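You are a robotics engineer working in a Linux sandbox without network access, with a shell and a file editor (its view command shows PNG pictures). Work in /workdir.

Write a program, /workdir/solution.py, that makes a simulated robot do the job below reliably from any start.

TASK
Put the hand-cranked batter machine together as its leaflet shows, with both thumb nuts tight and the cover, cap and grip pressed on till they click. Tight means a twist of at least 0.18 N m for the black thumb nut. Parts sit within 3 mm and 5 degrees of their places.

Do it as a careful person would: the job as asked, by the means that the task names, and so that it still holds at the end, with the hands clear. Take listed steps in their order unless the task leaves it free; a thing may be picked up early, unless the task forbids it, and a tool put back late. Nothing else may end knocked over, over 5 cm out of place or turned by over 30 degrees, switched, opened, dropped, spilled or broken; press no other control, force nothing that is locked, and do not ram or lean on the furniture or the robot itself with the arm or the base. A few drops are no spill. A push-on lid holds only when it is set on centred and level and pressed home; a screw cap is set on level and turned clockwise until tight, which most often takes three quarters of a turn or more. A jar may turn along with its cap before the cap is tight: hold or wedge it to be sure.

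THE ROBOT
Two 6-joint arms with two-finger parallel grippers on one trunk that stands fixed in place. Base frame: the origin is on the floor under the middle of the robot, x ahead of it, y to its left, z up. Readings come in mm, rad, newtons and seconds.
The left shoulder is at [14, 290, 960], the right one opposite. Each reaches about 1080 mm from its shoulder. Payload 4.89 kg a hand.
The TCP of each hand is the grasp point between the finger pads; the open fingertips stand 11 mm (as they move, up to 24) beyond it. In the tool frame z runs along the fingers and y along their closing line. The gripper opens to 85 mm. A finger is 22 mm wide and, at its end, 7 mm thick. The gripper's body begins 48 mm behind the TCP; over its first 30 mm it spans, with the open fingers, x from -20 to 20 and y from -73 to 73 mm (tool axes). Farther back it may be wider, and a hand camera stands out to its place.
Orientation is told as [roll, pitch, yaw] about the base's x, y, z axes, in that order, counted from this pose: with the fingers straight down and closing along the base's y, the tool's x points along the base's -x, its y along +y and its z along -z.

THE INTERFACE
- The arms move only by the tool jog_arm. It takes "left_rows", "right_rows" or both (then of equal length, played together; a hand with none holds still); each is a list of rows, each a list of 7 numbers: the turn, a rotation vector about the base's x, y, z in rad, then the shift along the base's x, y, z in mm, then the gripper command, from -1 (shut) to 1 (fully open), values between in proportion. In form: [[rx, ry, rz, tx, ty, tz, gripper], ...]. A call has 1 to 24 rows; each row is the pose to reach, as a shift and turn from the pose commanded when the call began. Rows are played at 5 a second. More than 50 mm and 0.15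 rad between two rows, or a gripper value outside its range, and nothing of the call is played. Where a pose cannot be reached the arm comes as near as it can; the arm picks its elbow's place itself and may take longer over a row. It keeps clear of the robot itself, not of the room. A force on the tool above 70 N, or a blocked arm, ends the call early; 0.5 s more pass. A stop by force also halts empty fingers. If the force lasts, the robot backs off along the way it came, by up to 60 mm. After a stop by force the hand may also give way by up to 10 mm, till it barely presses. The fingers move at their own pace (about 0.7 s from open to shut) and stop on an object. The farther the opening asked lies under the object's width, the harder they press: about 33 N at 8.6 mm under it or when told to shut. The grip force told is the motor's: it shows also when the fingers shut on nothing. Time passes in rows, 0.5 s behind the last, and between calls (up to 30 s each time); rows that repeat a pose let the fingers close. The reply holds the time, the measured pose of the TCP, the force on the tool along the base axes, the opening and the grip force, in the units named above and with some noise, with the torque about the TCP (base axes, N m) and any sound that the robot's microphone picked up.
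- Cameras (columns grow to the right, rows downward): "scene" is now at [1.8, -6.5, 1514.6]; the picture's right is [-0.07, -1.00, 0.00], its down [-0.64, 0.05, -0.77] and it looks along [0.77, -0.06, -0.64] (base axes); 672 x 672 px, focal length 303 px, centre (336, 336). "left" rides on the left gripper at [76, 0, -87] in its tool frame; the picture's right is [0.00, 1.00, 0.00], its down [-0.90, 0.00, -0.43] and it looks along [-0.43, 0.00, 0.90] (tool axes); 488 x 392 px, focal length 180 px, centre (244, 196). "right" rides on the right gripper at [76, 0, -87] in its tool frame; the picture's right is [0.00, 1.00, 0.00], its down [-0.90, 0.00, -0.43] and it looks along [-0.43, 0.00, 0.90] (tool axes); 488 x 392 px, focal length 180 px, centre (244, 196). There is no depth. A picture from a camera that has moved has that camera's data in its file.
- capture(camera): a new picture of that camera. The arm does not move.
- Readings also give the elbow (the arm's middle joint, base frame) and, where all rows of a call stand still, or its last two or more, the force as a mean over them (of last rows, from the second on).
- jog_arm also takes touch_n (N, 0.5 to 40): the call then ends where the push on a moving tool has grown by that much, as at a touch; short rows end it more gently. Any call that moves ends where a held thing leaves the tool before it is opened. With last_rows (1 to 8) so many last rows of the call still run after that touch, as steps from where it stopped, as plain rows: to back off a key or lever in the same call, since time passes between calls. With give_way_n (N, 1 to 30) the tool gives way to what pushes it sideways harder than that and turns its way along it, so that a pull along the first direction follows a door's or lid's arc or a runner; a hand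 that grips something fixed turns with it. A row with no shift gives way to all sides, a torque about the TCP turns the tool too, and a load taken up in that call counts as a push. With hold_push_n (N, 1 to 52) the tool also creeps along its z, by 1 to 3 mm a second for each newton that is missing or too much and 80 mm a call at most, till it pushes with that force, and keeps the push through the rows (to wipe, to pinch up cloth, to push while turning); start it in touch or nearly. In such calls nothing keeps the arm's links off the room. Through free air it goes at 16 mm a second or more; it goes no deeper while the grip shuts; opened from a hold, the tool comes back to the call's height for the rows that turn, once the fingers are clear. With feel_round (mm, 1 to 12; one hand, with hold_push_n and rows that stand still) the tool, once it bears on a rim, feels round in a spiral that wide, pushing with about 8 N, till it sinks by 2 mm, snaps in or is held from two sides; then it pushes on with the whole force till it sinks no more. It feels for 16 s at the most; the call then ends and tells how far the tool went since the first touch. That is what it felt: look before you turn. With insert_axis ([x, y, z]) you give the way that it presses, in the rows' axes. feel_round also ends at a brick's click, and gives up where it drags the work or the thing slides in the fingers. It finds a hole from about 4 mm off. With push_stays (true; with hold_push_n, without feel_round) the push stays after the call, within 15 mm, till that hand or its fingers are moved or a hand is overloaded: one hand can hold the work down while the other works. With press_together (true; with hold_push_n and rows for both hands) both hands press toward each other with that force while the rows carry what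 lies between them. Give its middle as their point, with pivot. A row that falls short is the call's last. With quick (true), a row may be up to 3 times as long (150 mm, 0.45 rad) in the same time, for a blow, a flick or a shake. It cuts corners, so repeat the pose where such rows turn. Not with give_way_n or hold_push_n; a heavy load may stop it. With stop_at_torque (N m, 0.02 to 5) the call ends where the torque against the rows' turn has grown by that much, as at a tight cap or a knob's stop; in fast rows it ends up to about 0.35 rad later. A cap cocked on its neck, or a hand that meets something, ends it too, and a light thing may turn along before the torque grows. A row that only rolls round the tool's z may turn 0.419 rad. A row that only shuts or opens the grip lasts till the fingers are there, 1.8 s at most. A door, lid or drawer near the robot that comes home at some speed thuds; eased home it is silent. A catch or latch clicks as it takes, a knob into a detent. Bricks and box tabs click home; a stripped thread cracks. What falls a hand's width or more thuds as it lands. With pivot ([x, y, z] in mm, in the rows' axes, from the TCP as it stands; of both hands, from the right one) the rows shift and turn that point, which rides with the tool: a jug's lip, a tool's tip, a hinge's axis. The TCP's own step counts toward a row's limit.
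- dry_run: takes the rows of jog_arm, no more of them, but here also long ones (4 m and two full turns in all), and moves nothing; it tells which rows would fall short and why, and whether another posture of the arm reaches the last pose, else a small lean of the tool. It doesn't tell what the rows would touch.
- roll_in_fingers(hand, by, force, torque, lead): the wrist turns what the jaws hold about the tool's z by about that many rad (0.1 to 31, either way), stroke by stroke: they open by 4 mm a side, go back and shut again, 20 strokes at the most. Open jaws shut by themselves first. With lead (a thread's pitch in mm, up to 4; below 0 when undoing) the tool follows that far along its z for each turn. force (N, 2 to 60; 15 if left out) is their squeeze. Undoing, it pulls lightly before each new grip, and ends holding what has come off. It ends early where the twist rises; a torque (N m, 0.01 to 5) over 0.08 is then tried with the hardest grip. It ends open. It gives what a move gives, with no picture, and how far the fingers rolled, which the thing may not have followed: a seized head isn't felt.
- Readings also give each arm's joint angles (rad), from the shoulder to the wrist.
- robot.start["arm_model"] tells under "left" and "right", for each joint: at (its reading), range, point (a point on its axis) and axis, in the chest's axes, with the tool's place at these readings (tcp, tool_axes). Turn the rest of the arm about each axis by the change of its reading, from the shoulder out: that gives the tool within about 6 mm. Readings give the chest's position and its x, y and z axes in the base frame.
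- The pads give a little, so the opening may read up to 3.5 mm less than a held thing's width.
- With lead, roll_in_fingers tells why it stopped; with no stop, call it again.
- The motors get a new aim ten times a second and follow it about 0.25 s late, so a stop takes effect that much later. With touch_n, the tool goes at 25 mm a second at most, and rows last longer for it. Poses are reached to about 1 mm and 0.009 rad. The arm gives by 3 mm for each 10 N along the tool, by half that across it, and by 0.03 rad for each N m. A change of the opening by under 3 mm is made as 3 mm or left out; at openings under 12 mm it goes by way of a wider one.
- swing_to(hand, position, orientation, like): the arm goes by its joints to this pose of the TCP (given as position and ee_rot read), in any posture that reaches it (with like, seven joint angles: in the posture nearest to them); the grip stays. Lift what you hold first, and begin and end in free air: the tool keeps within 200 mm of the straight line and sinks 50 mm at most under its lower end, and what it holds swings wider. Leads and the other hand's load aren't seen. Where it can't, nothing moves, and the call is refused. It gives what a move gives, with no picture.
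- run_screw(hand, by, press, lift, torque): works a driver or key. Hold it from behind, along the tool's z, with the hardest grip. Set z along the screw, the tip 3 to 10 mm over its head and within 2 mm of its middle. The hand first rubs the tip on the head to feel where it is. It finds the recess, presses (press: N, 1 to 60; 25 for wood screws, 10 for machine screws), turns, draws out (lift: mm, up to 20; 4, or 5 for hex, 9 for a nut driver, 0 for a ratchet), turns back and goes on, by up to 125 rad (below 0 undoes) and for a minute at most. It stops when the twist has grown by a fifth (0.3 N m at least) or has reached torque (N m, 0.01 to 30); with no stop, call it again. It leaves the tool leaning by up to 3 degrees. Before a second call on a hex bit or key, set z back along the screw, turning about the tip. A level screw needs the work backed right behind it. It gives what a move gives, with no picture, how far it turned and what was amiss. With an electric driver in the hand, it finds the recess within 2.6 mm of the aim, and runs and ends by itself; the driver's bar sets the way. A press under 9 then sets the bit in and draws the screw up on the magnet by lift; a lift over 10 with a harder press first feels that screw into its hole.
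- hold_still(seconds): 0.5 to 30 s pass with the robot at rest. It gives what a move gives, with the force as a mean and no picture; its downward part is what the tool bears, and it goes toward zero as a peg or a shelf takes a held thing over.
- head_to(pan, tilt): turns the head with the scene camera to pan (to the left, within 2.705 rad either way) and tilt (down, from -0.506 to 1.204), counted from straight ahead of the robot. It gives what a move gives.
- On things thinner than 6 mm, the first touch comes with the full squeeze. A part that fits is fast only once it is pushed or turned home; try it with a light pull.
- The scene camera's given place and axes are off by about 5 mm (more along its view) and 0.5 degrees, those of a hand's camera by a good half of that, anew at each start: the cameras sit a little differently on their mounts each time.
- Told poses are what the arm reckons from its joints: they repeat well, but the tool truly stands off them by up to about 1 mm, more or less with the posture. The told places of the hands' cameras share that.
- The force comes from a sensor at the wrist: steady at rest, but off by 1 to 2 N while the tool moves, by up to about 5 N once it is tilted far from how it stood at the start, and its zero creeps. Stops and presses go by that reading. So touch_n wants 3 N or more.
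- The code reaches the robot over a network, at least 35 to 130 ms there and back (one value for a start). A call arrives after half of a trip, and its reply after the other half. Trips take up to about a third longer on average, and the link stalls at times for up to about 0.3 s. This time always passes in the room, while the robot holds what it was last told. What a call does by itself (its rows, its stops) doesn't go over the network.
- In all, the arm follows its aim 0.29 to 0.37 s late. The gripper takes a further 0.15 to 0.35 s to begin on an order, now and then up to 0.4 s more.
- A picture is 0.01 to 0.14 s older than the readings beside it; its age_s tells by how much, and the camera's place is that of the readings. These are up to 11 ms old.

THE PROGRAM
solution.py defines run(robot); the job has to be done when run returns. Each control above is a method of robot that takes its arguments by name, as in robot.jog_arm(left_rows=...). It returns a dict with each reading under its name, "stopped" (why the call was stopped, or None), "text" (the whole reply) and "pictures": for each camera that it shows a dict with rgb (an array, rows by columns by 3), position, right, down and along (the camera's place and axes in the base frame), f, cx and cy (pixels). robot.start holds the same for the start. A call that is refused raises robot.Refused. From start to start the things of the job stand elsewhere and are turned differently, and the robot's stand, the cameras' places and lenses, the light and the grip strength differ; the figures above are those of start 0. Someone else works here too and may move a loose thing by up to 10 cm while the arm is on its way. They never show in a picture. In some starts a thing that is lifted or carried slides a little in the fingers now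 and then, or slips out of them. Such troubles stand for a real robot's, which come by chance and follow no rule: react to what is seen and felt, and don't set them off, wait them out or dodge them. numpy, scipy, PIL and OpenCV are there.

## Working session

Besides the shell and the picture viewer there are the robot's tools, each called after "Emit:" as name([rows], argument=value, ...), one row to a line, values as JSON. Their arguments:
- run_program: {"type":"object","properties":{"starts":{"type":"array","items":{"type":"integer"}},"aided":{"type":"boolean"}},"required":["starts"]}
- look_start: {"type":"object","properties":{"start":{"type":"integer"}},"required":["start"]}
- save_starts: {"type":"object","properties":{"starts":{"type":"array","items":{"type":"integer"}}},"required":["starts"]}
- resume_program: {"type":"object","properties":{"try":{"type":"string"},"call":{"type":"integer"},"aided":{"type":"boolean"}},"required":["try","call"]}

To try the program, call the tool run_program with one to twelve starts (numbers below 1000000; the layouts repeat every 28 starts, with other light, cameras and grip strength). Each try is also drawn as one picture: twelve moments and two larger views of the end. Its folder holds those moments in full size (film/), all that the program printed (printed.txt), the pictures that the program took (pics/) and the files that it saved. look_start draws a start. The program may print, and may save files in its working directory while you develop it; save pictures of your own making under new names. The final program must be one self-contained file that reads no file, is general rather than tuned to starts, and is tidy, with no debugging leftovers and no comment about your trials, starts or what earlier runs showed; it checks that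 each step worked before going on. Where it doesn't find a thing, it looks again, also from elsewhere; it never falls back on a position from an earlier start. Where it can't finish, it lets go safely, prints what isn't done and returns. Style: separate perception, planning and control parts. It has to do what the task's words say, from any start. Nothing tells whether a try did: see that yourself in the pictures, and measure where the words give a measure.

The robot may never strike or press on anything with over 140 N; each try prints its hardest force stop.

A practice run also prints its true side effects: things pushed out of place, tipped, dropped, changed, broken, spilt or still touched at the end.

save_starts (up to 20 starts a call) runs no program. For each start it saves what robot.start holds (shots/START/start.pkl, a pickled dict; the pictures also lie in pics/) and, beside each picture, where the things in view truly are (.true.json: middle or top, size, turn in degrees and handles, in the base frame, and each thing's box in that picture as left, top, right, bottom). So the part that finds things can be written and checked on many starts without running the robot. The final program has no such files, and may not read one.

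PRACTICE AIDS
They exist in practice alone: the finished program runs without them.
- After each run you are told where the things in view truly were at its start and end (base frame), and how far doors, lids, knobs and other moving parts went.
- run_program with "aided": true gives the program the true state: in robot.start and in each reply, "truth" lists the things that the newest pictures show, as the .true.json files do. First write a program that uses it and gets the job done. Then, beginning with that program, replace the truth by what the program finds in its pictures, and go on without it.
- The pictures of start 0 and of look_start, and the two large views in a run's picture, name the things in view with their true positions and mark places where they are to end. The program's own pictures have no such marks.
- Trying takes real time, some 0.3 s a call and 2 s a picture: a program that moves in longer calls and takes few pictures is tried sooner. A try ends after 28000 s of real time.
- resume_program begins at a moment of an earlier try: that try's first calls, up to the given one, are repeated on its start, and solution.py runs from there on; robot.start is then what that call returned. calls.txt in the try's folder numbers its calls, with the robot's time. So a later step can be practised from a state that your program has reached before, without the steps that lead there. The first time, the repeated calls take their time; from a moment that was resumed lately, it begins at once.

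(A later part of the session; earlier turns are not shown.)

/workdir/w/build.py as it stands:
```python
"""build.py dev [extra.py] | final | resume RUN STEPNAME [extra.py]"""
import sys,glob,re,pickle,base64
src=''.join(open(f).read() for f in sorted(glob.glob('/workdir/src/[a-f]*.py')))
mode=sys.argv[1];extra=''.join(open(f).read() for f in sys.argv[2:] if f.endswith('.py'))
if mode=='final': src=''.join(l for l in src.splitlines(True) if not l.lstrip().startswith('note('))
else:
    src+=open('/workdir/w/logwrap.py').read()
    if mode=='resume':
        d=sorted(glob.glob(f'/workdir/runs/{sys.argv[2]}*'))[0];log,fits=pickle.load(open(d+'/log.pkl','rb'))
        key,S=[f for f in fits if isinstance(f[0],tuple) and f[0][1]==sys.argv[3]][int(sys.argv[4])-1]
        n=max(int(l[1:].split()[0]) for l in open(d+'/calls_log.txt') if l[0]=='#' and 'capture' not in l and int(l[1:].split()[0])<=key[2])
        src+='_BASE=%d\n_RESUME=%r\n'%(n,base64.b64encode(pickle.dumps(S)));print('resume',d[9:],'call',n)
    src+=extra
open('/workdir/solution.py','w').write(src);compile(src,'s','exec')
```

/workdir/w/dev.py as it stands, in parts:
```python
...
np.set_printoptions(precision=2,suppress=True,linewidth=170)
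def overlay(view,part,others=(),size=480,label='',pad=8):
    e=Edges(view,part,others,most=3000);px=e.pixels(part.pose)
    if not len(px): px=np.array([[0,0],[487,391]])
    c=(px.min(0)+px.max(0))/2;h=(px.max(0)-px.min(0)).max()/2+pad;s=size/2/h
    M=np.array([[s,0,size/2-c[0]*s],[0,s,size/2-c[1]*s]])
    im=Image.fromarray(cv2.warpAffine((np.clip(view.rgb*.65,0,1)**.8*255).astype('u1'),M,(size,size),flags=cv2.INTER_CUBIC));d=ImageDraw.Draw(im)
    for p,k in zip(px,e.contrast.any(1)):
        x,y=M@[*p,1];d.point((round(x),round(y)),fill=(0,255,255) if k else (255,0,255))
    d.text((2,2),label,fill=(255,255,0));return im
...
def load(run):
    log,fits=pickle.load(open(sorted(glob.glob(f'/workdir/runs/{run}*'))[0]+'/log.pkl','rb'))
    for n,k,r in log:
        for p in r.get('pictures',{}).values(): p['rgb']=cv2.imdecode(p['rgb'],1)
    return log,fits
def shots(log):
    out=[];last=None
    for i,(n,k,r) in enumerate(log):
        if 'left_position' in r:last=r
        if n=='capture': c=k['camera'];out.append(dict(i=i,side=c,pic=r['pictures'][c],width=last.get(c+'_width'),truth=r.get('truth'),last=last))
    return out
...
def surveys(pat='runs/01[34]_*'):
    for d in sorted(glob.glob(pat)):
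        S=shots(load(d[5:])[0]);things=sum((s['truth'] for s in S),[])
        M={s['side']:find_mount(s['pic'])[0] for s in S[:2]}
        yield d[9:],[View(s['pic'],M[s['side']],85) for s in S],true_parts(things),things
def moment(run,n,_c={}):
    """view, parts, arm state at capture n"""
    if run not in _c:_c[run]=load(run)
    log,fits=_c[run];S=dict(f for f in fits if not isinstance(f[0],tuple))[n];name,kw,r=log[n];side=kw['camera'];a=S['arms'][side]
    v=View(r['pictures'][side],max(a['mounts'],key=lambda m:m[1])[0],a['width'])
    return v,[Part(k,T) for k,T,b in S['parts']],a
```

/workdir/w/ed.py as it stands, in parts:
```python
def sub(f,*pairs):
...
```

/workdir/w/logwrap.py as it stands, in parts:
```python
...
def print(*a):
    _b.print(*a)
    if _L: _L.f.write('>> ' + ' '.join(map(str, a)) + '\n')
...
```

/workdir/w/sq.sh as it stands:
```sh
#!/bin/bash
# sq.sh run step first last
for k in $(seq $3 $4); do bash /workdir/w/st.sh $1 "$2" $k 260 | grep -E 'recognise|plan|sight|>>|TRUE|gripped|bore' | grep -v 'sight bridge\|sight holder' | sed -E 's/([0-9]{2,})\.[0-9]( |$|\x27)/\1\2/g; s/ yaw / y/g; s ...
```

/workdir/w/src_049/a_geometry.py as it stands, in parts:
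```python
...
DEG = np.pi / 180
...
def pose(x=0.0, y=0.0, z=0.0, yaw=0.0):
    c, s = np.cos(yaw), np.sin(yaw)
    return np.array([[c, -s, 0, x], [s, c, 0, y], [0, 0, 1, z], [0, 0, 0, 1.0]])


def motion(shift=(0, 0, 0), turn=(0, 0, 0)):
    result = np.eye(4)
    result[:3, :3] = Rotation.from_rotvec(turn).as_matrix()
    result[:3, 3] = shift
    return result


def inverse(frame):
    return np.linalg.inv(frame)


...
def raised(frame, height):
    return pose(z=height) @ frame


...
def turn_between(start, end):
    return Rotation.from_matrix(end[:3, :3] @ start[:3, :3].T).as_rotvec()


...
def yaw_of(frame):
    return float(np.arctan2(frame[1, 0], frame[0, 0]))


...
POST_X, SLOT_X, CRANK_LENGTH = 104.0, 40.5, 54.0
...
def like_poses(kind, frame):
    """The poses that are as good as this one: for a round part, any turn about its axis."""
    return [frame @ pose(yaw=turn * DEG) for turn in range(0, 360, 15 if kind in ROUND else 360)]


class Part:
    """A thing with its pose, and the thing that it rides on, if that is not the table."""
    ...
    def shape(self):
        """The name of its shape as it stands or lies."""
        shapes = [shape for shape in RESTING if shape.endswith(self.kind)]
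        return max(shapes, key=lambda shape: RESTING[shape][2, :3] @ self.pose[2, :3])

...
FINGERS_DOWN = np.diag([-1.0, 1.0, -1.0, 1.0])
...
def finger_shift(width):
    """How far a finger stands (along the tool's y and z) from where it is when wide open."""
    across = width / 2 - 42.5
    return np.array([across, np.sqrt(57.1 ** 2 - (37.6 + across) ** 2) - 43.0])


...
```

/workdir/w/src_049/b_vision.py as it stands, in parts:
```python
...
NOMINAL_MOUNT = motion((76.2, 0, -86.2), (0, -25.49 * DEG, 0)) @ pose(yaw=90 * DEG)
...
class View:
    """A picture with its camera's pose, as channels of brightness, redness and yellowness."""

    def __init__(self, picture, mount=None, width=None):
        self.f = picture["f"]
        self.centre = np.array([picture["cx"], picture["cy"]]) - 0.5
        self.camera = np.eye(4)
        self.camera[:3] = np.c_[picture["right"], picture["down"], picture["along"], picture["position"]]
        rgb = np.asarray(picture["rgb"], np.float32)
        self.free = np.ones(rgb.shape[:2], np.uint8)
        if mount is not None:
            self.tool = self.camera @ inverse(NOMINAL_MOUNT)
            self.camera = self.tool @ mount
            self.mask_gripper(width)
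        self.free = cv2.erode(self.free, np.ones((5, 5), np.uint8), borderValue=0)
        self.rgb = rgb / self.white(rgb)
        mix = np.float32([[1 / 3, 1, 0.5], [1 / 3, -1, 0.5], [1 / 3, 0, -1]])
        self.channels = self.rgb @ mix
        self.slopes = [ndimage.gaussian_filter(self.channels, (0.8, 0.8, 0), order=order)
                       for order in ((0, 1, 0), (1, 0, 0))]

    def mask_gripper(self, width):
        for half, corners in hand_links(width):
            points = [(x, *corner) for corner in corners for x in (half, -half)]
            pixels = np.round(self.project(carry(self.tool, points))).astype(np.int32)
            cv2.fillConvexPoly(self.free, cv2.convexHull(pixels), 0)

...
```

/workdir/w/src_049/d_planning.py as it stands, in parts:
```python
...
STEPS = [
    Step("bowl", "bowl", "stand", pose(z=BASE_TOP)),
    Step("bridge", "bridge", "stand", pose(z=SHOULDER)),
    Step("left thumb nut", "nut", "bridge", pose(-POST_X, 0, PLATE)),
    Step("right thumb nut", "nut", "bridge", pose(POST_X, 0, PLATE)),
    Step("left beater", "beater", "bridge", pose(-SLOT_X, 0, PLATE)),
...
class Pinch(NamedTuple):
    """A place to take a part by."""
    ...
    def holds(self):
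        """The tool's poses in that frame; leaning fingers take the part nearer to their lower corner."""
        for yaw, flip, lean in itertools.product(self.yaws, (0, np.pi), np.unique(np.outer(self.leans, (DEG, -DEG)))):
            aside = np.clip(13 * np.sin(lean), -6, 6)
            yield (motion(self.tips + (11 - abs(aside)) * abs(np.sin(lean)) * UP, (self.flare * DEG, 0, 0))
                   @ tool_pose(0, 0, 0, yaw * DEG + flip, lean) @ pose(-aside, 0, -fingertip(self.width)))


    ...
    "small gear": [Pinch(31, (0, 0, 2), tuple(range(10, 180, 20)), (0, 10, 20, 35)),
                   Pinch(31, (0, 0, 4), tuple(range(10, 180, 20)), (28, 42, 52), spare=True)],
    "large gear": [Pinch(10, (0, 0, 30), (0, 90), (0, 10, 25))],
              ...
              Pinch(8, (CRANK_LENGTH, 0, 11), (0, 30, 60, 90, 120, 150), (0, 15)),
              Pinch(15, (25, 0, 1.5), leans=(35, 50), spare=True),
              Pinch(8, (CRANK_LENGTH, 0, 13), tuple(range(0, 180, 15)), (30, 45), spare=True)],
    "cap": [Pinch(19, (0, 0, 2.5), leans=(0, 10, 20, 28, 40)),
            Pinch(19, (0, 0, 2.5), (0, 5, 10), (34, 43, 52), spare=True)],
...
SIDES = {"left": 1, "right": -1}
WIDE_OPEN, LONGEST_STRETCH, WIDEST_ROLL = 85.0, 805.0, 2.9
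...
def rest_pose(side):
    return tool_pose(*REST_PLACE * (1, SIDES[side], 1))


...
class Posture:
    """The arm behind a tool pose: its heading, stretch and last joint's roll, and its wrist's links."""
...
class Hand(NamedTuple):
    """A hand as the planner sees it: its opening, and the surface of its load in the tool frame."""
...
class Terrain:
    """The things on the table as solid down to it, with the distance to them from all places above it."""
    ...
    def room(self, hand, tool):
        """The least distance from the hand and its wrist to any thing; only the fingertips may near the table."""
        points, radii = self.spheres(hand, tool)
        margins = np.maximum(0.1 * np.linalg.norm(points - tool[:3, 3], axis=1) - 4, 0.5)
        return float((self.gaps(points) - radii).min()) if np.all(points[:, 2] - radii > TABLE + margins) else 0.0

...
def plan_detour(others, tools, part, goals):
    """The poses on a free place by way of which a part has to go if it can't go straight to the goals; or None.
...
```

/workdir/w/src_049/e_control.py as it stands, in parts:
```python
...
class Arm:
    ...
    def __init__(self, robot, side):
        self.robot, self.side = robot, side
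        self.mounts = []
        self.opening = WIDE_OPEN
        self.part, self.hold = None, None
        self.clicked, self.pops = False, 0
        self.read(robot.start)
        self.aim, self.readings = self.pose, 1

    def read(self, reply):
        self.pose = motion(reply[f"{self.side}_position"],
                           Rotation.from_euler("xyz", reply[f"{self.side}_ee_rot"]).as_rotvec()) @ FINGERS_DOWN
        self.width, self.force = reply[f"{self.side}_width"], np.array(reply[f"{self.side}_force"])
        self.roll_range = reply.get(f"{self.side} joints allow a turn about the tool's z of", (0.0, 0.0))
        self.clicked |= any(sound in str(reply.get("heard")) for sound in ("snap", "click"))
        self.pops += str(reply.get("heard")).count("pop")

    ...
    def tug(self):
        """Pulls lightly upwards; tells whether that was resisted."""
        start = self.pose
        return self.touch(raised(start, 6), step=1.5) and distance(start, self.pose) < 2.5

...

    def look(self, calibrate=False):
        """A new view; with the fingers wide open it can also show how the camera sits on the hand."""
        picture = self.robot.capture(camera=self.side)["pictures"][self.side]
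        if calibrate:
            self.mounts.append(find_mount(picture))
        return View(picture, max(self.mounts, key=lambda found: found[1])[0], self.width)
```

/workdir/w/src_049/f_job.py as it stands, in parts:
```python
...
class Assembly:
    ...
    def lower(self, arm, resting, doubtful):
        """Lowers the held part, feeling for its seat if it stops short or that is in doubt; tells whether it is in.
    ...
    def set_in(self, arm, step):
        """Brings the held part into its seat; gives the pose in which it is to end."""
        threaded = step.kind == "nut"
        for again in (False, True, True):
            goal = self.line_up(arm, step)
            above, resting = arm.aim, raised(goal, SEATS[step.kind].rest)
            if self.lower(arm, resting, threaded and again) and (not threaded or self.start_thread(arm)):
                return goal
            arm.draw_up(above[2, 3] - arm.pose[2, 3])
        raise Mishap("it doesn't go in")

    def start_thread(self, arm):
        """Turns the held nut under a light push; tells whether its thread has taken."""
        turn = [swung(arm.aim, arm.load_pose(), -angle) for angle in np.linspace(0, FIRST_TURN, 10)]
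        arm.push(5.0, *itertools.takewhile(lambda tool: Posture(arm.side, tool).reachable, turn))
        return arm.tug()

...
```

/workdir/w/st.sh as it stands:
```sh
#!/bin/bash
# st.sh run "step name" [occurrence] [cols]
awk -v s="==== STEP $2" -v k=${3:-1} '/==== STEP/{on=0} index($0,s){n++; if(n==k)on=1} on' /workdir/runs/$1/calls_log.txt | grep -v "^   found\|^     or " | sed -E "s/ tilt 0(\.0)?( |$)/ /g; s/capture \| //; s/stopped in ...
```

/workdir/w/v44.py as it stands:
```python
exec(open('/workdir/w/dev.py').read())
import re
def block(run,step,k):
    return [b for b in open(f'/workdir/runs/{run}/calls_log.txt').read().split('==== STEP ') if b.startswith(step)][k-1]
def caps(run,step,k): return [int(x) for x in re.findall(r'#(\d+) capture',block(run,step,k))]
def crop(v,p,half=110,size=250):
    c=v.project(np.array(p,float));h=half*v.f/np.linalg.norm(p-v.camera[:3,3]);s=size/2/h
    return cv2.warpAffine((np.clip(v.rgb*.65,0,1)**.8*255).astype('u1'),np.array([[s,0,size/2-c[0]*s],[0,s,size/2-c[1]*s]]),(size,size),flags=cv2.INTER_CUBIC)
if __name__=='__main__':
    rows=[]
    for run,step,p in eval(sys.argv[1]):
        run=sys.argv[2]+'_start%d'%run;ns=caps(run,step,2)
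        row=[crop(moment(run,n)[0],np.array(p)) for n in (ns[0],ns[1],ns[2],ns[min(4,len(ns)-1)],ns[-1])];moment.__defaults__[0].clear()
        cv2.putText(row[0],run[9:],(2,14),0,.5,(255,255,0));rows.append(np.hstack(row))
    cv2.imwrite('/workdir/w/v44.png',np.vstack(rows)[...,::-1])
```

```bash
cd /workdir && cat > w/t53.py <<'E'
exec(open('w/dev.py').read())
def toolof(r,s): return motion(r[f"{s}_position"],Rotation.from_euler("xyz", r[f"{s}_ee_rot"]).as_rotvec()) @ FINGERS_DOWN
res=[];B=[]
for d in sorted(glob.glob('runs/029_*')+glob.glob('runs/049_*')):
    if '323' in d or '129' in d: continue
    log,fits=pickle.load(open(d+'/log.pkl','rb'))
    E={'left':[],'right':[]}
    for s in shots(log):
        p=s['pic'];C=np.eye(4);C[:3]=np.c_[p['right'],p['down'],p['along'],p['position']]
        T=C@inverse(NOMINAL_MOUNT);R=toolof(s['last'],s['side'])
        E[s['side']].append(np.r_[(R-T)[:3,3],turn_between(T,R)/DEG])
    for s,e in E.items():
        m=np.median(e,0);B.append(m);res+=list(np.array(e)-m)
res=np.array(res);print(len(res),'bias sd',np.std(B,0),'mean',np.mean(B,0),'\nnoise',res.std(0),'\n99%',np.percentile(np.abs(res),99,axis=0),'\nmax',np.abs(res).max(0))
print([k for k in log[4][2]], [k for k in log[4][2]['pictures'][log[4][1]['camera']]])
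E
python w/t53.py; grep -n "view\.tool\|NOMINAL_MOUNT\|View(" src/*.py
```

```text
2027 bias sd [0.28 0.3  0.21 0.03 0.04 0.05] mean [0.11 0.11 0.08 0.   0.02 0.01] 
noise [0.19 0.21 0.21 0.04 0.04 0.04] 
99% [0.53 0.58 0.58 0.09 0.09 0.09] 
max [0.82 0.85 1.   0.12 0.2  0.14]
src/b_vision.py:17:NOMINAL_MOUNT = motion((76.2, 0, -86.2), (0, -25.49 * DEG, 0)) @ pose(yaw=90 * DEG)
src/b_vision.py:46:            self.tool = self.camera @ inverse(NOMINAL_MOUNT)
src/b_vision.py:128:    view = View(picture)
src/b_vision.py:129:    view.camera = NOMINAL_MOUNT
src/b_vision.py:143:        view.camera = motion(NOMINAL_MOUNT[:3, 3] + values[:3], values[3:6])
src/b_vision.py:144:        view.camera[:3, :3] = view.camera[:3, :3] @ NOMINAL_MOUNT[:3, :3]
src/c_finding.py:243:    pivot = inverse(part.pose) @ pose(*carry(view.tool, (0, 0, fingertip(width) - 6)), yaw_of(view.tool))
src/d_planning.py:249:    if lean > 70 * DEG or (tool @ NOMINAL_MOUNT - tool)[2, 3] < 15:
src/d_planning.py:275:        tool = terrain.lifted(hand, pose(*share * (goal - over @ NOMINAL_MOUNT)[:2, 3]) @ over)
src/d_planning.py:286:        tool = tool_pose(x - short, y, TABLE + 70, yaw) @ pose(-NOMINAL_MOUNT[0, 3])
src/e_control.py:134:        return View(picture, max(self.mounts, key=lambda found: found[1])[0], self.width)
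src/f_job.py:102:        expected = part.at(at_height(view.tool @ inverse(grasp.hold), part.pose[2, 3]))
src/f_job.py:103:        arm.hold = inverse(locate_gripped(view, expected, self.bench.others(part))) @ view.tool
src/f_job.py:117:        held = arm.part.at(view.tool @ inverse(arm.hold))
src/f_job.py:120:        return inverse(held.pose) @ view.toolTraceback (most recent call last):
  File "/workdir/w/t53.py", line 15, in <module>
    print([k for k in log[4][2]], [k for k in log[4][2]['pictures'][log[4][1]['camera']]])
                                                                    ~~~~~~~~~^^^^^^^^^^
KeyError: 'camera'
```

```bash
cd /workdir && cat w/ed.py && python - <<'E'
exec(open('w/ed.py').read())
sub('b','''    """A picture with its camera's pose, as channels of brightness, redness and yellowness."""

    def __init__(self, picture, mount=None, width=None):
        self.f = picture["f"]
        self.centre = np.array([picture["cx"], picture["cy"]]) - 0.5
        self.camera = np.eye(4)
        self.camera[:3] = np.c_[picture["right"], picture["down"], picture["along"], picture["position"]]
        rgb = np.asarray(picture["rgb"], np.float32)
        self.free = np.ones(rgb.shape[:2], np.uint8)
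        if mount is not None:
            self.tool = self.camera @ inverse(NOMINAL_MOUNT)
            self.camera = self.tool @ mount
            self.mask_gripper(width)
''','''    """A hand camera's picture with its pose, as channels of brightness, redness and yellowness."""

    def __init__(self, picture, tool, mount, width):
        self.f = picture["f"]
        self.centre = np.array([picture["cx"], picture["cy"]]) - 0.5
        self.tool, self.camera = tool, tool @ mount
        rgb = np.asarray(picture["rgb"], np.float32)
        self.free = np.ones(rgb.shape[:2], np.uint8)
        self.mask_gripper(width)
''','''    view = View(picture)
    view.camera = NOMINAL_MOUNT
''','''    view = View(picture, np.eye(4), NOMINAL_MOUNT, WIDE_OPEN)
''')
sub('e','''        self.mounts = []
''','''        self.mounts, self.offsets = [], np.zeros((0, 7))
''','''    def look(self, calibrate=False):
''','''    def pose_in(self, picture):
        """The tool's pose for a picture.

        The camera's told place is steadier than the arm's readings, but it stands off them by one shift in the
        room and another on the hand; both are fitted to all pictures so far.
        """
        camera = np.eye(4)
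        camera[:3] = np.c_[picture["right"], picture["down"], picture["along"], picture["position"]]
        tool = camera @ inverse(NOMINAL_MOUNT)
        self.offsets = np.r_[self.offsets, np.c_[np.eye(3), tool[:3, :3], (self.pose - tool)[:3, 3]]]
        shifts = np.linalg.lstsq(self.offsets[:, :6], self.offsets[:, 6], rcond=0.05)[0]
        return motion(self.offsets[-3:, :6] @ shifts) @ tool

    def look(self, calibrate=False):
''','''View(picture, max(self.mounts''','''View(picture, self.pose_in(picture), max(self.mounts''')
sub('f','''            if self.lower(arm, resting, threaded and again) and (not threaded or self.start_thread(arm)):
                return goal
''','''            seated = self.lower(arm, resting, threaded and again)
            if threaded:
                seated = self.start_thread(arm) if seated else arm.tug()
            if seated:
                return goal
''')
E
grep -n "WIDE_OPEN" src/[abd]*.py | head; grep -n "^def fingertip" -B6 -A25 src/a_geometry.py
```

```text
def sub(f,*pairs):
    import glob
    f=glob.glob('/workdir/src/'+f+'_*')[0] if len(f)==1 else f
    s=open(f).read()
    for a,b in zip(pairs[::2],pairs[1::2]):
        if isinstance(a,tuple):
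            i=s.index(a[0]);j=s.index(a[1],i) if a[1] else len(s);s=s[:i]+b+s[j:]
        else:
            assert a in s,(f,a)
            s=s.replace(a,b)
    open(f,'w').write(s)
src/b_vision.py:124:    view = View(picture, np.eye(4), NOMINAL_MOUNT, WIDE_OPEN)
src/d_planning.py:108:WIDE_OPEN, LONGEST_STRETCH, WIDEST_ROLL = 85.0, 805.0, 2.9
src/d_planning.py:263:    hand = Hand(hand.side, min(WIDE_OPEN, hand.width + 14))
src/d_planning.py:287:        tool = terrain.lifted(Hand(side, WIDE_OPEN), tool)
src/d_planning.py:305:                hand, tool = Hand(side, min(WIDE_OPEN, pinch.width + slack)), frame @ hold
283-def finger_shift(width):
284-    """How far a finger stands (along the tool's y and z) from where it is when wide open."""
285-    across = width / 2 - 42.5
286-    return np.array([across, np.sqrt(57.1 ** 2 - (37.6 + across) ** 2) - 43.0])
287-
288-
289:def fingertip(width):
290-    return 11.3 + finger_shift(width)[1]
291-
292-
293-def hand_links(width):
294-    """The gripper as convex plates: (half extent along the tool's x, corners in its y and z)."""
295-    shift = finger_shift(width)
296-    swing = np.arctan2(43.0 + shift[1], 37.6 + shift[0]) - np.arctan2(43.0, 37.6)
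297-    knee = [30.6, -83.2] + pose(yaw=swing)[:2, :2] @ [31.5, -3.8]
298-
299-    def link(radius, *joints):
300-        return np.concatenate([arc(radius, *joint, 0, 315, 8) for joint in joints])
301-
302-    inner, outer = shift + [50.3, -33.7], shift + [68.2, -39.7]
303-    finger = [(11.0, shift + [[42.5, -26.5], [50, -26.5], [50, 11.3], [42.5, 11.3]]),
304-              (7.5, shift + [[50, -34], [56, -34], [56, -2], [50, 2]]),
305-              (7.5, link(6.5, inner, outer)),
306-              (19.5, link(6.5, inner, (12.7, -76.7))),
307-              (13.5, link(6.5, outer, knee))]
308-    palm = (20.0, np.array([[-16, -48], [16, -48], [38, -62], [38, -80], [-38, -80], [-38, -62.0]]))
309-    return [palm] + [(half, corners * [side, 1]) for half, corners in finger for side in (1, -1)]
310-
311-
```

```bash
cd /workdir && bash w/sq.sh 049_start325 "right small gear" 1 2 170; echo; bash w/sq.sh 049_start325 "crank" 1 2 170; echo; bash w/sq.sh 049_start326 "crank" 1 2 170; echo; bash w/sq.sh 049_start326 "left beater" 1 6 170; echo;  bash w/sq.sh 049_start327 "cap" 1 2 170; cat w/t46.py
```

```text
 plan small gear ('right', 55) 861 -194 766 y66 room 26 cost 1.1 set 746 -87 903 y-18 
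#460	TRUE 742,-5 z877 y91 | TRUE 862,-190 z740 y-88 
 sight small gear 862 -190 740 y-7.7 q 0.86 moved 3.4
 plan small gear ('right', 55) 862 -190 766 y62 room 22 cost -0.7 set 746 -87 903 y61 
 sight small gear 862 -190 740 y-87 q 0.87 moved 0.2
#466	TRUE 742,-5 z877 y91 | TRUE 863,-191 z740 y-88 
 gripped small gear 863 -191 740 y-87 q 0.89 
>> right small gear: TEST DROP 3
#472	TRUE 742,-5 z877 y91 | TRUE 836,-147 z740 y-120 
 recognise small gear 836 -146 740 y1.6 -> ('small gear', '836 -146 740 y-0.4 t0.0')
>> right small gear: no hand can get at it

 plan crank ('right', 39) 616 75 766 y88 room 34 cost 0.6 set 745 -72 930 y91 
#643	TRUE 617,77 z740 y-92 
 sight crank 618 102 740 y-91 q 0.78 moved 2.4
#647	TRUE 618,77 z740 y-92 
 gripped crank 619 103 740 y-92 t0.3 q 0.85 
>> crank: TEST DROP 4
#653	TRUE 653,10 z740 y-76 
 recognise crank 646 34 740 y-76 -> ('crank', '647 34 740 y-76 t0.0')
>> crank: no hand can get at it

 plan crank ('right', 39) 637 93 766 y89 room 31 cost 0.5 set 758 -57 930 y86 
#579	TRUE 638,93 z740 y-91 
 sight crank 637 118 740 y-90 q 0.72 moved 0.8
 gripped crank 637 118 740 y-91 t0.7 q 0.70 
>> crank: TEST DROP 3
#589	TRUE 681,37 z740 y-100 
 recognise crank 685 61 740 y-99 -> ('crank', '685 61 740 y-99 t0.0')
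>> crank: no hand can get at it

 plan beater ('right', 34) 940 -296 877 y-5.6 t20 room 41 cost 1.8 set 757 8.8 907 y-3.4 t20
#199	TRUE 946,-297 z752 y-96 | TRUE 938,-377 z752 y-96 
 sight beater 945 -297 844 y-95 q 0.87 moved 0.1
 gripped beater 945 -297 844 y-96 t0.5 q 0.74 
>> left beater: TEST DROP 0
#209	TRUE 966,-199 z731 y-102 t85 | TRUE 938,-378 z752 y-95 
 plan fallen beater ('right', 34) 975 -153 769 y-103 t33 room 12 cost 17 set 700 337 769 y-90 t33
 sight beater 973 -165 751 y77 t84 q 0.66 moved 0.7
#227	TRUE 966,-199 z731 y-103 t85 | TRUE 938,-378 z752 y-95 
 gripped beater 973 -164 751 y76 t84 q 0.88 
>> left beater: it slipped out of the fingers
#233	TRUE 967,-198 z731 y-103 t85 | TRUE 938,-378 z752 y-95 
 plan fallen beater ('right', 34) 976 -152 769 y-103 t33 room 12 cost 17 set 700 337 769 y-90 t33
 sight beater 974 -164 751 y77 t84 q 0.57 moved 1.2
#249	TRUE 967,-198 z731 y-102 t85 | TRUE 938,-378 z752 y-95 
 gripped beater 975 -165 751 y76 t84 q 0.73 
 plan fallen beater ('left', 34) 700 360 767 y90 t47 room 112 cost 6.6 set 763 22 910 y-93 t37
#261	TRUE 699,290 z731 y-90 t85 | TRUE 938,-378 z752 y-95 
 sight beater 699 324 751 y89 t84 q 0.77 moved 1.0
#265	TRUE 699,290 z731 y-91 t85 | TRUE 938,-378 z752 y-95 
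 gripped beater 699 324 751 y90 t84 q 0.74 
>> left beater: it slipped out of the fingers
#273	TRUE 697,290 z731 y-94 t85 | TRUE 938,-378 z752 y-95 
 plan fallen beater ('left', 34) 701 360 772 y85 t49 room 111 cost 6.3 set 763 21 912 y-93 t32
 sight beater 699 324 755 y86 t81 q 0.67 moved 1.4
#290	TRUE 697,290 z731 y-92 t85 | TRUE 938,-378 z752 y-95 
 gripped beater 697 324 755 y86 t81 q 0.53 
#294	TRUE 762,6 z901 y87 t3 | TRUE 938,-378 z752 y-95 
#301	TRUE 764,12 z782 y87 t5 | TRUE 938,-378 z752 y-95 
#304	TRUE 762,8 z899 y87 t3 | TRUE 938,-378 z752 y-95 
>> left beater: it slipped out of the fingers
#314	TRUE 763,9 z782 y51 | TRUE 938,-378 z752 y-95 
 plan beater ('left', 34) 760 9.4 906 y-3.2 t10 room 6 cost 7.0 set 760 9.4 906 y-3.2 t10
 sight beater 763 9.1 874 y-93 q 0.47 moved 0.7
>> left beater: the fingers didn't close on it as they should
#355	TRUE 763,9 z782 y51 | TRUE 938,-378 z752 y-95 
 plan beater ('left', 34) 760 9.6 906 y-3.4 t10 room 6 cost 7.0 set 760 9.6 906 y-3.4 t10
 sight beater 763 9.2 874 y-93 q 0.43 moved 0.6
>> left beater: the fingers didn't close on it as they should

 plan cap ('right', 43) 919 -194 767 y-60 room 23 cost 1.7 set 770 -48 942 y32 
#572	TRUE 920,-193 z740 y-62 
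 sight cap 919 -193 740 y-60 q 0.98 moved 1.1
 bore 1.02
 gripped cap 919 -193 740 y-59 q 0.77 
>> cap: TEST DROP 3
#582	TRUE 861,-94 z740 y51 t180
 recognise cap 862 -94 740 y0.0 -> ('cap', '861 -95 740 y0.0 t0.0')
>> cap: no hand can get at it
__name__='x';exec(open('/workdir/w/v44.py').read())
def state(run,step,k):
    log,fits=pickle.load(open(f'runs/{run}/log.pkl','rb'));S=[f[1] for f in fits if isinstance(f[0],tuple) and f[0][1]==step][k]
    P=[Part(k,T) for k,T,b in S['parts']];print(run,step,*['%s(%.0f,%.0f,%.0f)'%(p.shape(),*p.pose[:3,3]) for i,p in enumerate(P) if i not in S['machine'][1:]]);return P
if sys.argv[1:]==['a']:
  state('046_start314','cover',0);state('046_start314','cover',3);state('046_start314','crank',0)
  state('046_start311','left thumb nut',2);state('046_start315','cap',2)
```

```bash
cd /workdir && python - <<'E'
exec(open('w/ed.py').read())
sub('d','WIDE_OPEN, LONGEST_STRETCH, WIDEST_ROLL = 85.0, 805.0, 2.9','LONGEST_STRETCH, WIDEST_ROLL = 805.0, 2.9')
sub('a','def finger_shift(width):','WIDE_OPEN = 85.0\n\n\ndef finger_shift(width):')
sub('w/dev.py',"def overlay(","def told_tool(p):\n    C=np.eye(4);C[:3]=np.c_[p['right'],p['down'],p['along'],p['position']];return C@inverse(NOMINAL_MOUNT)\ndef overlay(","View(s['pic'],M[","View(s['pic'],told_tool(s['pic']),M[","View(r['pictures'][side],max(","View(r['pictures'][side],told_tool(r['pictures'][side]),max(")
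E
cat w/v44.py | head -20; cat > w/t54.py <<'E'
exec(open('w/dev.py').read())
def state(run,step,k):
    log,fits=pickle.load(open(f'runs/{run}/log.pkl','rb'));S=[f[1] for f in fits if isinstance(f[0],tuple) and f[0][1]==step][k]
    P=[Part(k,T) for k,T,b in S['parts']];print(run,step,*['%s(%.0f,%.0f,%.0f y%.0f)'%(p.shape(),*p.pose[:3,3],yaw_of(p.pose)/DEG) for i,p in enumerate(P) if i not in S['machine'][1:]])
    n=[f[0][2] for f in fits if isinstance(f[0],tuple) and f[0][1]==step][k]
    while log[n][0]!='capture': n-=1
    p=list(log[n][2]['pictures'].values())[0]
    return P,Image.fromarray(cv2.imdecode(p['rgb'],1))
if __name__=='__main__':
  ims=[state(*a,2)[1] for a in (('049_start325','right small gear'),('049_start325','crank'),('049_start326','crank'),('049_start327','cap'))]
  W=Image.new('RGB',(976,784))
  for i,im in enumerate(ims): W.paste(im,(i%2*488,i//2*392))
  W.save('w/a.png')
E
python w/t54.py
```

```text
exec(open('/workdir/w/dev.py').read())
import re
def block(run,step,k):
    return [b for b in open(f'/workdir/runs/{run}/calls_log.txt').read().split('==== STEP ') if b.startswith(step)][k-1]
def caps(run,step,k): return [int(x) for x in re.findall(r'#(\d+) capture',block(run,step,k))]
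def crop(v,p,half=110,size=250):
    c=v.project(np.array(p,float));h=half*v.f/np.linalg.norm(p-v.camera[:3,3]);s=size/2/h
    return cv2.warpAffine((np.clip(v.rgb*.65,0,1)**.8*255).astype('u1'),np.array([[s,0,size/2-c[0]*s],[0,s,size/2-c[1]*s]]),(size,size),flags=cv2.INTER_CUBIC)
if __name__=='__main__':
    rows=[]
    for run,step,p in eval(sys.argv[1]):
        run=sys.argv[2]+'_start%d'%run;ns=caps(run,step,2)
        row=[crop(moment(run,n)[0],np.array(p)) for n in (ns[0],ns[1],ns[2],ns[min(4,len(ns)-1)],ns[-1])];moment.__defaults__[0].clear()
        cv2.putText(row[0],run[9:],(2,14),0,.5,(255,255,0));rows.append(np.hstack(row))
    cv2.imwrite('/workdir/w/v44.png',np.vstack(rows)[...,::-1])
049_start325 right small gear leaflet(1008,62,740 y-92) stand(745,-47,740 y-88) holder(915,-379,740 y-55) large gear(665,-309,740 y-4) grip(620,-122,740 y0) cap(860,-136,740 y0) cover(771,-336,740 y-100) crank(617,101,740 y-91) small gear(836,-147,740 y-0) rest(898,265,740 y-70)
049_start325 crank leaflet(1008,62,740 y-92) stand(745,-47,740 y-88) holder(915,-379,740 y-56) grip(621,-122,740 y0) cap(860,-136,740 y-0) crank(647,34,740 y-76) small gear(837,-147,740 y-0) rest(898,265,740 y-70)
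049_start326 crank leaflet(1020,32,740 y-86) stand(760,-31,740 y-93) holder(941,-338,740 y-95) small gear(639,-201,740 y5) grip(647,-145,740 y0) cap(909,-109,740 y0) crank(685,62,740 y-99) rest(882,241,740 y-84) beater(763,9,874 y-93)
049_start327 cap leaflet(1032,44,740 y-86) stand(770,-49,740 y-87) holder(890,-331,740 y-84) grip(662,-138,740 y0) cap(862,-95,740 y0) rest(896,235,740 y-97)
```

View /workdir/w/a.png

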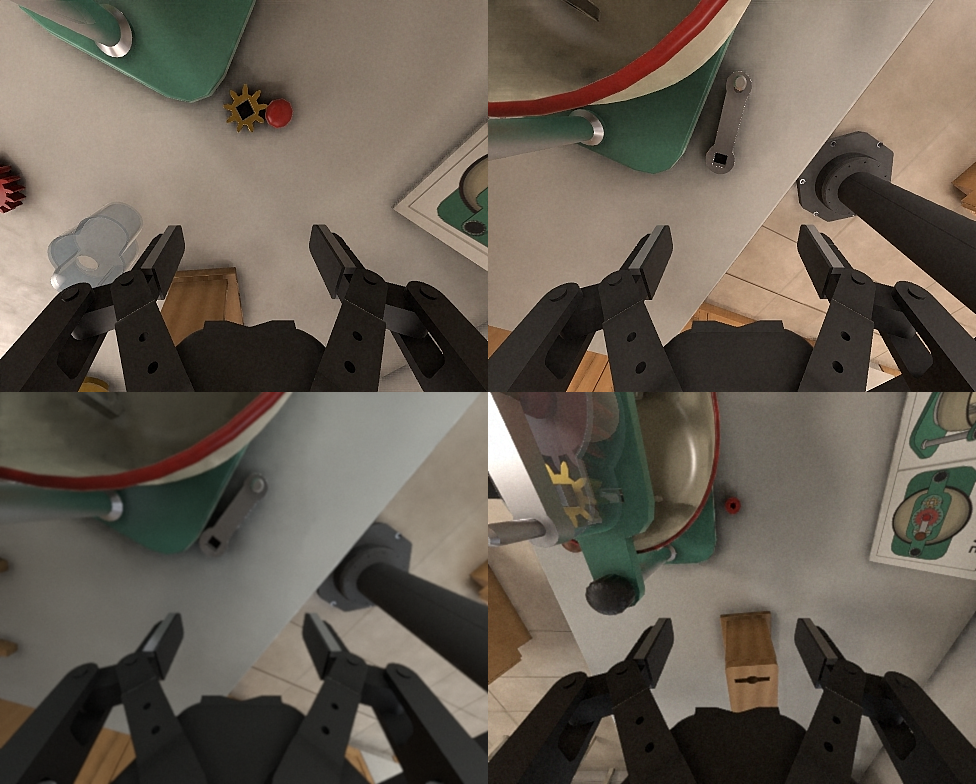

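```bash
cd /workdir && cat > w/t55.py <<'E'
__name__='x';exec(open('w/t54.py').read())
note=lambda *a:None
tools={s:rest_pose(s) for s in SIDES}
for run,step,kind,cands in (('049_start325','crank','crank',[(8,(CRANK_LENGTH,0,z)) for z in (13,18)]+[(24,(0,0,1.5))]),('049_start326','crank','crank',[(8,(CRANK_LENGTH,0,z)) for z in (13,18)]),('049_start325','right small gear','small gear',[(31,(0,0,z)) for z in (2,6)]),('049_start327','cap','cap',[(19,(0,0,z)) for z in (2.5,7)])):
    P,_=state(run,step,2);part=[p for p in P if p.kind==kind and p.pose[2,3]<760][0];T=Terrain([p for p in P if p is not part])
    for w,tips in cands:
        res=[]
        for yaw in range(0,180,10):
            for lean in (0,15,30,45,55,65):
                for hold in Pinch(w,tips,(yaw,),(lean,)).holds():
                    tool=part.pose@hold
                    for side in SIDES:
                        lo,hi=Posture(side,tool),Posture(side,raised(tool,60))
                        if lo.reachable and hi.reachable and lo.roll<2.8:
                            res.append((round(T.room(Hand(side,w+14),tool),1),side[0],round(yaw_of(tool@FINGERS_DOWN)/DEG),lean,round((tool@NOMINAL_MOUNT-tool)[2,3])))
        print('  ',w,tips,sorted(res,reverse=True)[:6])
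E
python w/t55.py | cut -c1-330
```

```text
049_start325 crank leaflet(1008,62,740 y-92) stand(745,-47,740 y-88) holder(915,-379,740 y-56) grip(621,-122,740 y0) cap(860,-136,740 y-0) crank(647,34,740 y-76) small gear(837,-147,740 y-0) rest(898,265,740 y-70)
   8 (54.0, 0, 13) [(0.0, 'r', 174, 65, 105), (0.0, 'r', 174, 55, 112), (0.0, 'r', 174, 45, 115), (0.0, 'r', 174, 30, 113), (0.0, 'r', 174, 15, 103), (0.0, 'r', 164, 65, 105)]
   8 (54.0, 0, 18) [(0.0, 'r', 174, 65, 105), (0.0, 'r', 174, 55, 112), (0.0, 'r', 174, 45, 115), (0.0, 'r', 174, 30, 113), (0.0, 'r', 174, 15, 103), (0.0, 'r', 164, 65, 105)]
   24 (0, 0, 1.5) [(20.0, 'r', -176, 55, 112), (20.0, 'l', -176, 55, 112), (18.3, 'r', 174, 55, 112), (16.6, 'r', -6, 45, 7), (16.6, 'l', -6, 45, 7), (16.5, 'l', -166, 55, 112)]
049_start326 crank leaflet(1020,32,740 y-86) stand(760,-31,740 y-93) holder(941,-338,740 y-95) small gear(639,-201,740 y5) grip(647,-145,740 y0) cap(909,-109,740 y0) crank(685,62,740 y-99) rest(882,241,740 y-84) beater(763,9,874 y-93)
   8 (54.0, 0, 13) [(0.0, 'r', 171, 65, 105), (0.0, 'r', 171, 55, 112), (0.0, 'r', 171, 45, 115), (0.0, 'r', 171, 30, 113), (0.0, 'r', 171, 15, 103), (0.0, 'r', 161, 65, 105)]
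   8 (54.0, 0, 18) [(0.0, 'r', 171, 65, 105), (0.0, 'r', 171, 55, 112), (0.0, 'r', 171, 45, 115), (0.0, 'r', 171, 30, 113), (0.0, 'r', 171, 15, 103), (0.0, 'r', 161, 65, 105)]
049_start325 right small gear leaflet(1008,62,740 y-92) stand(745,-47,740 y-88) holder(915,-379,740 y-55) large gear(665,-309,740 y-4) grip(620,-122,740 y0) cap(860,-136,740 y0) cover(771,-336,740 y-100) crank(617,101,740 y-91) small gear(836,-147,740 y-0) rest(898,265,740 y-70)
   31 (0, 0, 2) [(0.0, 'r', 170, 0, 86), (0.0, 'r', 160, 65, 105), (0.0, 'r', 160, 15, 64), (0.0, 'r', 160, 0, 86), (0.0, 'r', 150, 65, 105), (0.0, 'r', 150, 15, 64)]
   31 (0, 0, 6) [(4.0, 'r', 20, 15, 103), (4.0, 'r', 10, 15, 103), (4.0, 'r', 0, 15, 103), (4.0, 'r', -10, 15, 103), (2.0, 'r', -20, 15, 103), (0.0, 'r', 170, 0, 86)]
049_start327 cap leaflet(1032,44,740 y-86) stand(770,-49,740 y-87) holder(890,-331,740 y-84) grip(662,-138,740 y0) cap(862,-95,740 y0) rest(896,235,740 y-97)
   19 (0, 0, 2.5) [(0.0, 'r', 160, 65, 105), (0.0, 'r', 150, 65, 105), (0.0, 'r', 140, 15, 64), (0.0, 'r', 130, 15, 64), (0.0, 'r', 120, 30, 37), (0.0, 'r', 120, 15, 64)]
   19 (0, 0, 7) [(0.0, 'r', 160, 65, 105), (0.0, 'r', 150, 65, 105), (0.0, 'r', 140, 15, 64), (0.0, 'r', 130, 15, 64), (0.0, 'r', 120, 30, 37), (0.0, 'r', 120, 15, 64)]
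```

```bash
cd /workdir && python - <<'E'
exec(open('w/ed.py').read())
sub('d','''              Pinch(15, (25, 0, 1.5), leans=(35, 50), spare=True),
''','''              Pinch(15, (25, 0, 1.5), leans=(35, 50), spare=True),
              Pinch(24, (0, 0, 1.5), (0, 18, -18), (30, 39, 55), spare=True),
''','''Pinch(31, (0, 0, 4), tuple(range(10, 180, 20)), (28, 42, 52), spare=True)''','''Pinch(31, (0, 0, 5.5), tuple(range(10, 180, 20)), (5, 15, 28, 42, 52), spare=True)''')
E
cat > w/t56.py <<'E'
__name__='x';exec(open('w/t54.py').read())
tools={s:rest_pose(s) for s in SIDES}
for run,name in (('049_start325','crank'),('049_start326','crank'),('049_start325','right small gear')):
    log,fits=pickle.load(open(f'runs/{run}/log.pkl','rb'));S=[f[1] for f in fits if isinstance(f[0],tuple) and f[0][1]==name][2]
    P=[Part(k,T) for k,T,b in S['parts']];step=[s for s in STEPS if s.name==name][0]
    part=[p for p in P if p.kind==step.kind and p.pose[2,3]<760][0]
    goals=like_poses(step.kind,P[S['done'][step.base]].pose@step.offset)
    t=time.time();d=plan_detour([p for p in P if p is not part],tools,part,goals);print(run,name,d is not None,time.time()-t)
E
python w/t56.py | cut -c1-200; grep -n '"small gear":' -A3 src/a_geometry.py | head; grep -n '"bowl":' -A5 src/a_geometry.py | head
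```

```text
plan crank ('left', 38) 641.53 43.80 767.82 yaw -57.97 tilt 39.00 room 4 cost 23.7 set 659.20 237.30 767.82 yaw -12.00 tilt 39.00
049_start325 crank True 3.5393292903900146
049_start326 crank False 14.276938915252686
plan small gear ('right', 55) 837.48 -146.85 770.77 yaw 169.64 tilt 5.00 room 8 cost 11.1 set 744.18 204.43 770.77 yaw 35.00 tilt 5.00
049_start325 right small gear True 5.708332300186157
193:    "small gear": prism("gold", 0, 12, cog(9, [(9.6, 1.8), (13, 1.7), (16, 0.5)]), square(5.3)),
194-    "large gear": prism("red", 0, 12, cog(18, [(23.2, 1.9), (26.5, 1.7), (29.5, 0.6)]))
195-    + turned("red", [(12, 9), (HUB_TOP, 9)])
196-    + turned("steel", [(HUB_TOP, 5), (37, 5), (38.5, 4)], section=square)
183:    "bowl": turned("cream", [(0, 45), (6, 45), (20, 65), (40, 75), (65, 80), (88, 81)], step=2, flat_top=False)
184-    + prism("red", 89.5, 91.5, arc(83, count=120, last=357), arc(79.5, count=120, last=357))[:-1],
185-    "bridge": prism("green", 0, PLATE, BRIDGE_OUTLINE, KEYHOLE + [SLOT_X, 0], KEYHOLE - [SLOT_X, 0],
186-                    arc(4.5, POST_X), arc(4.5, -POST_X))
187-    + turned("steel", [(PLATE, 4), (19.5, 4), (21, 3)]),
188-    "nut": turned("black", [(0, 13.1), (14, 13.1), (16, 10.6), (17, 5)], flat_top=False),
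```

```bash
cd /workdir && python w/build.py dev && cp -r src w/src_050
```

```text
(no output)
```

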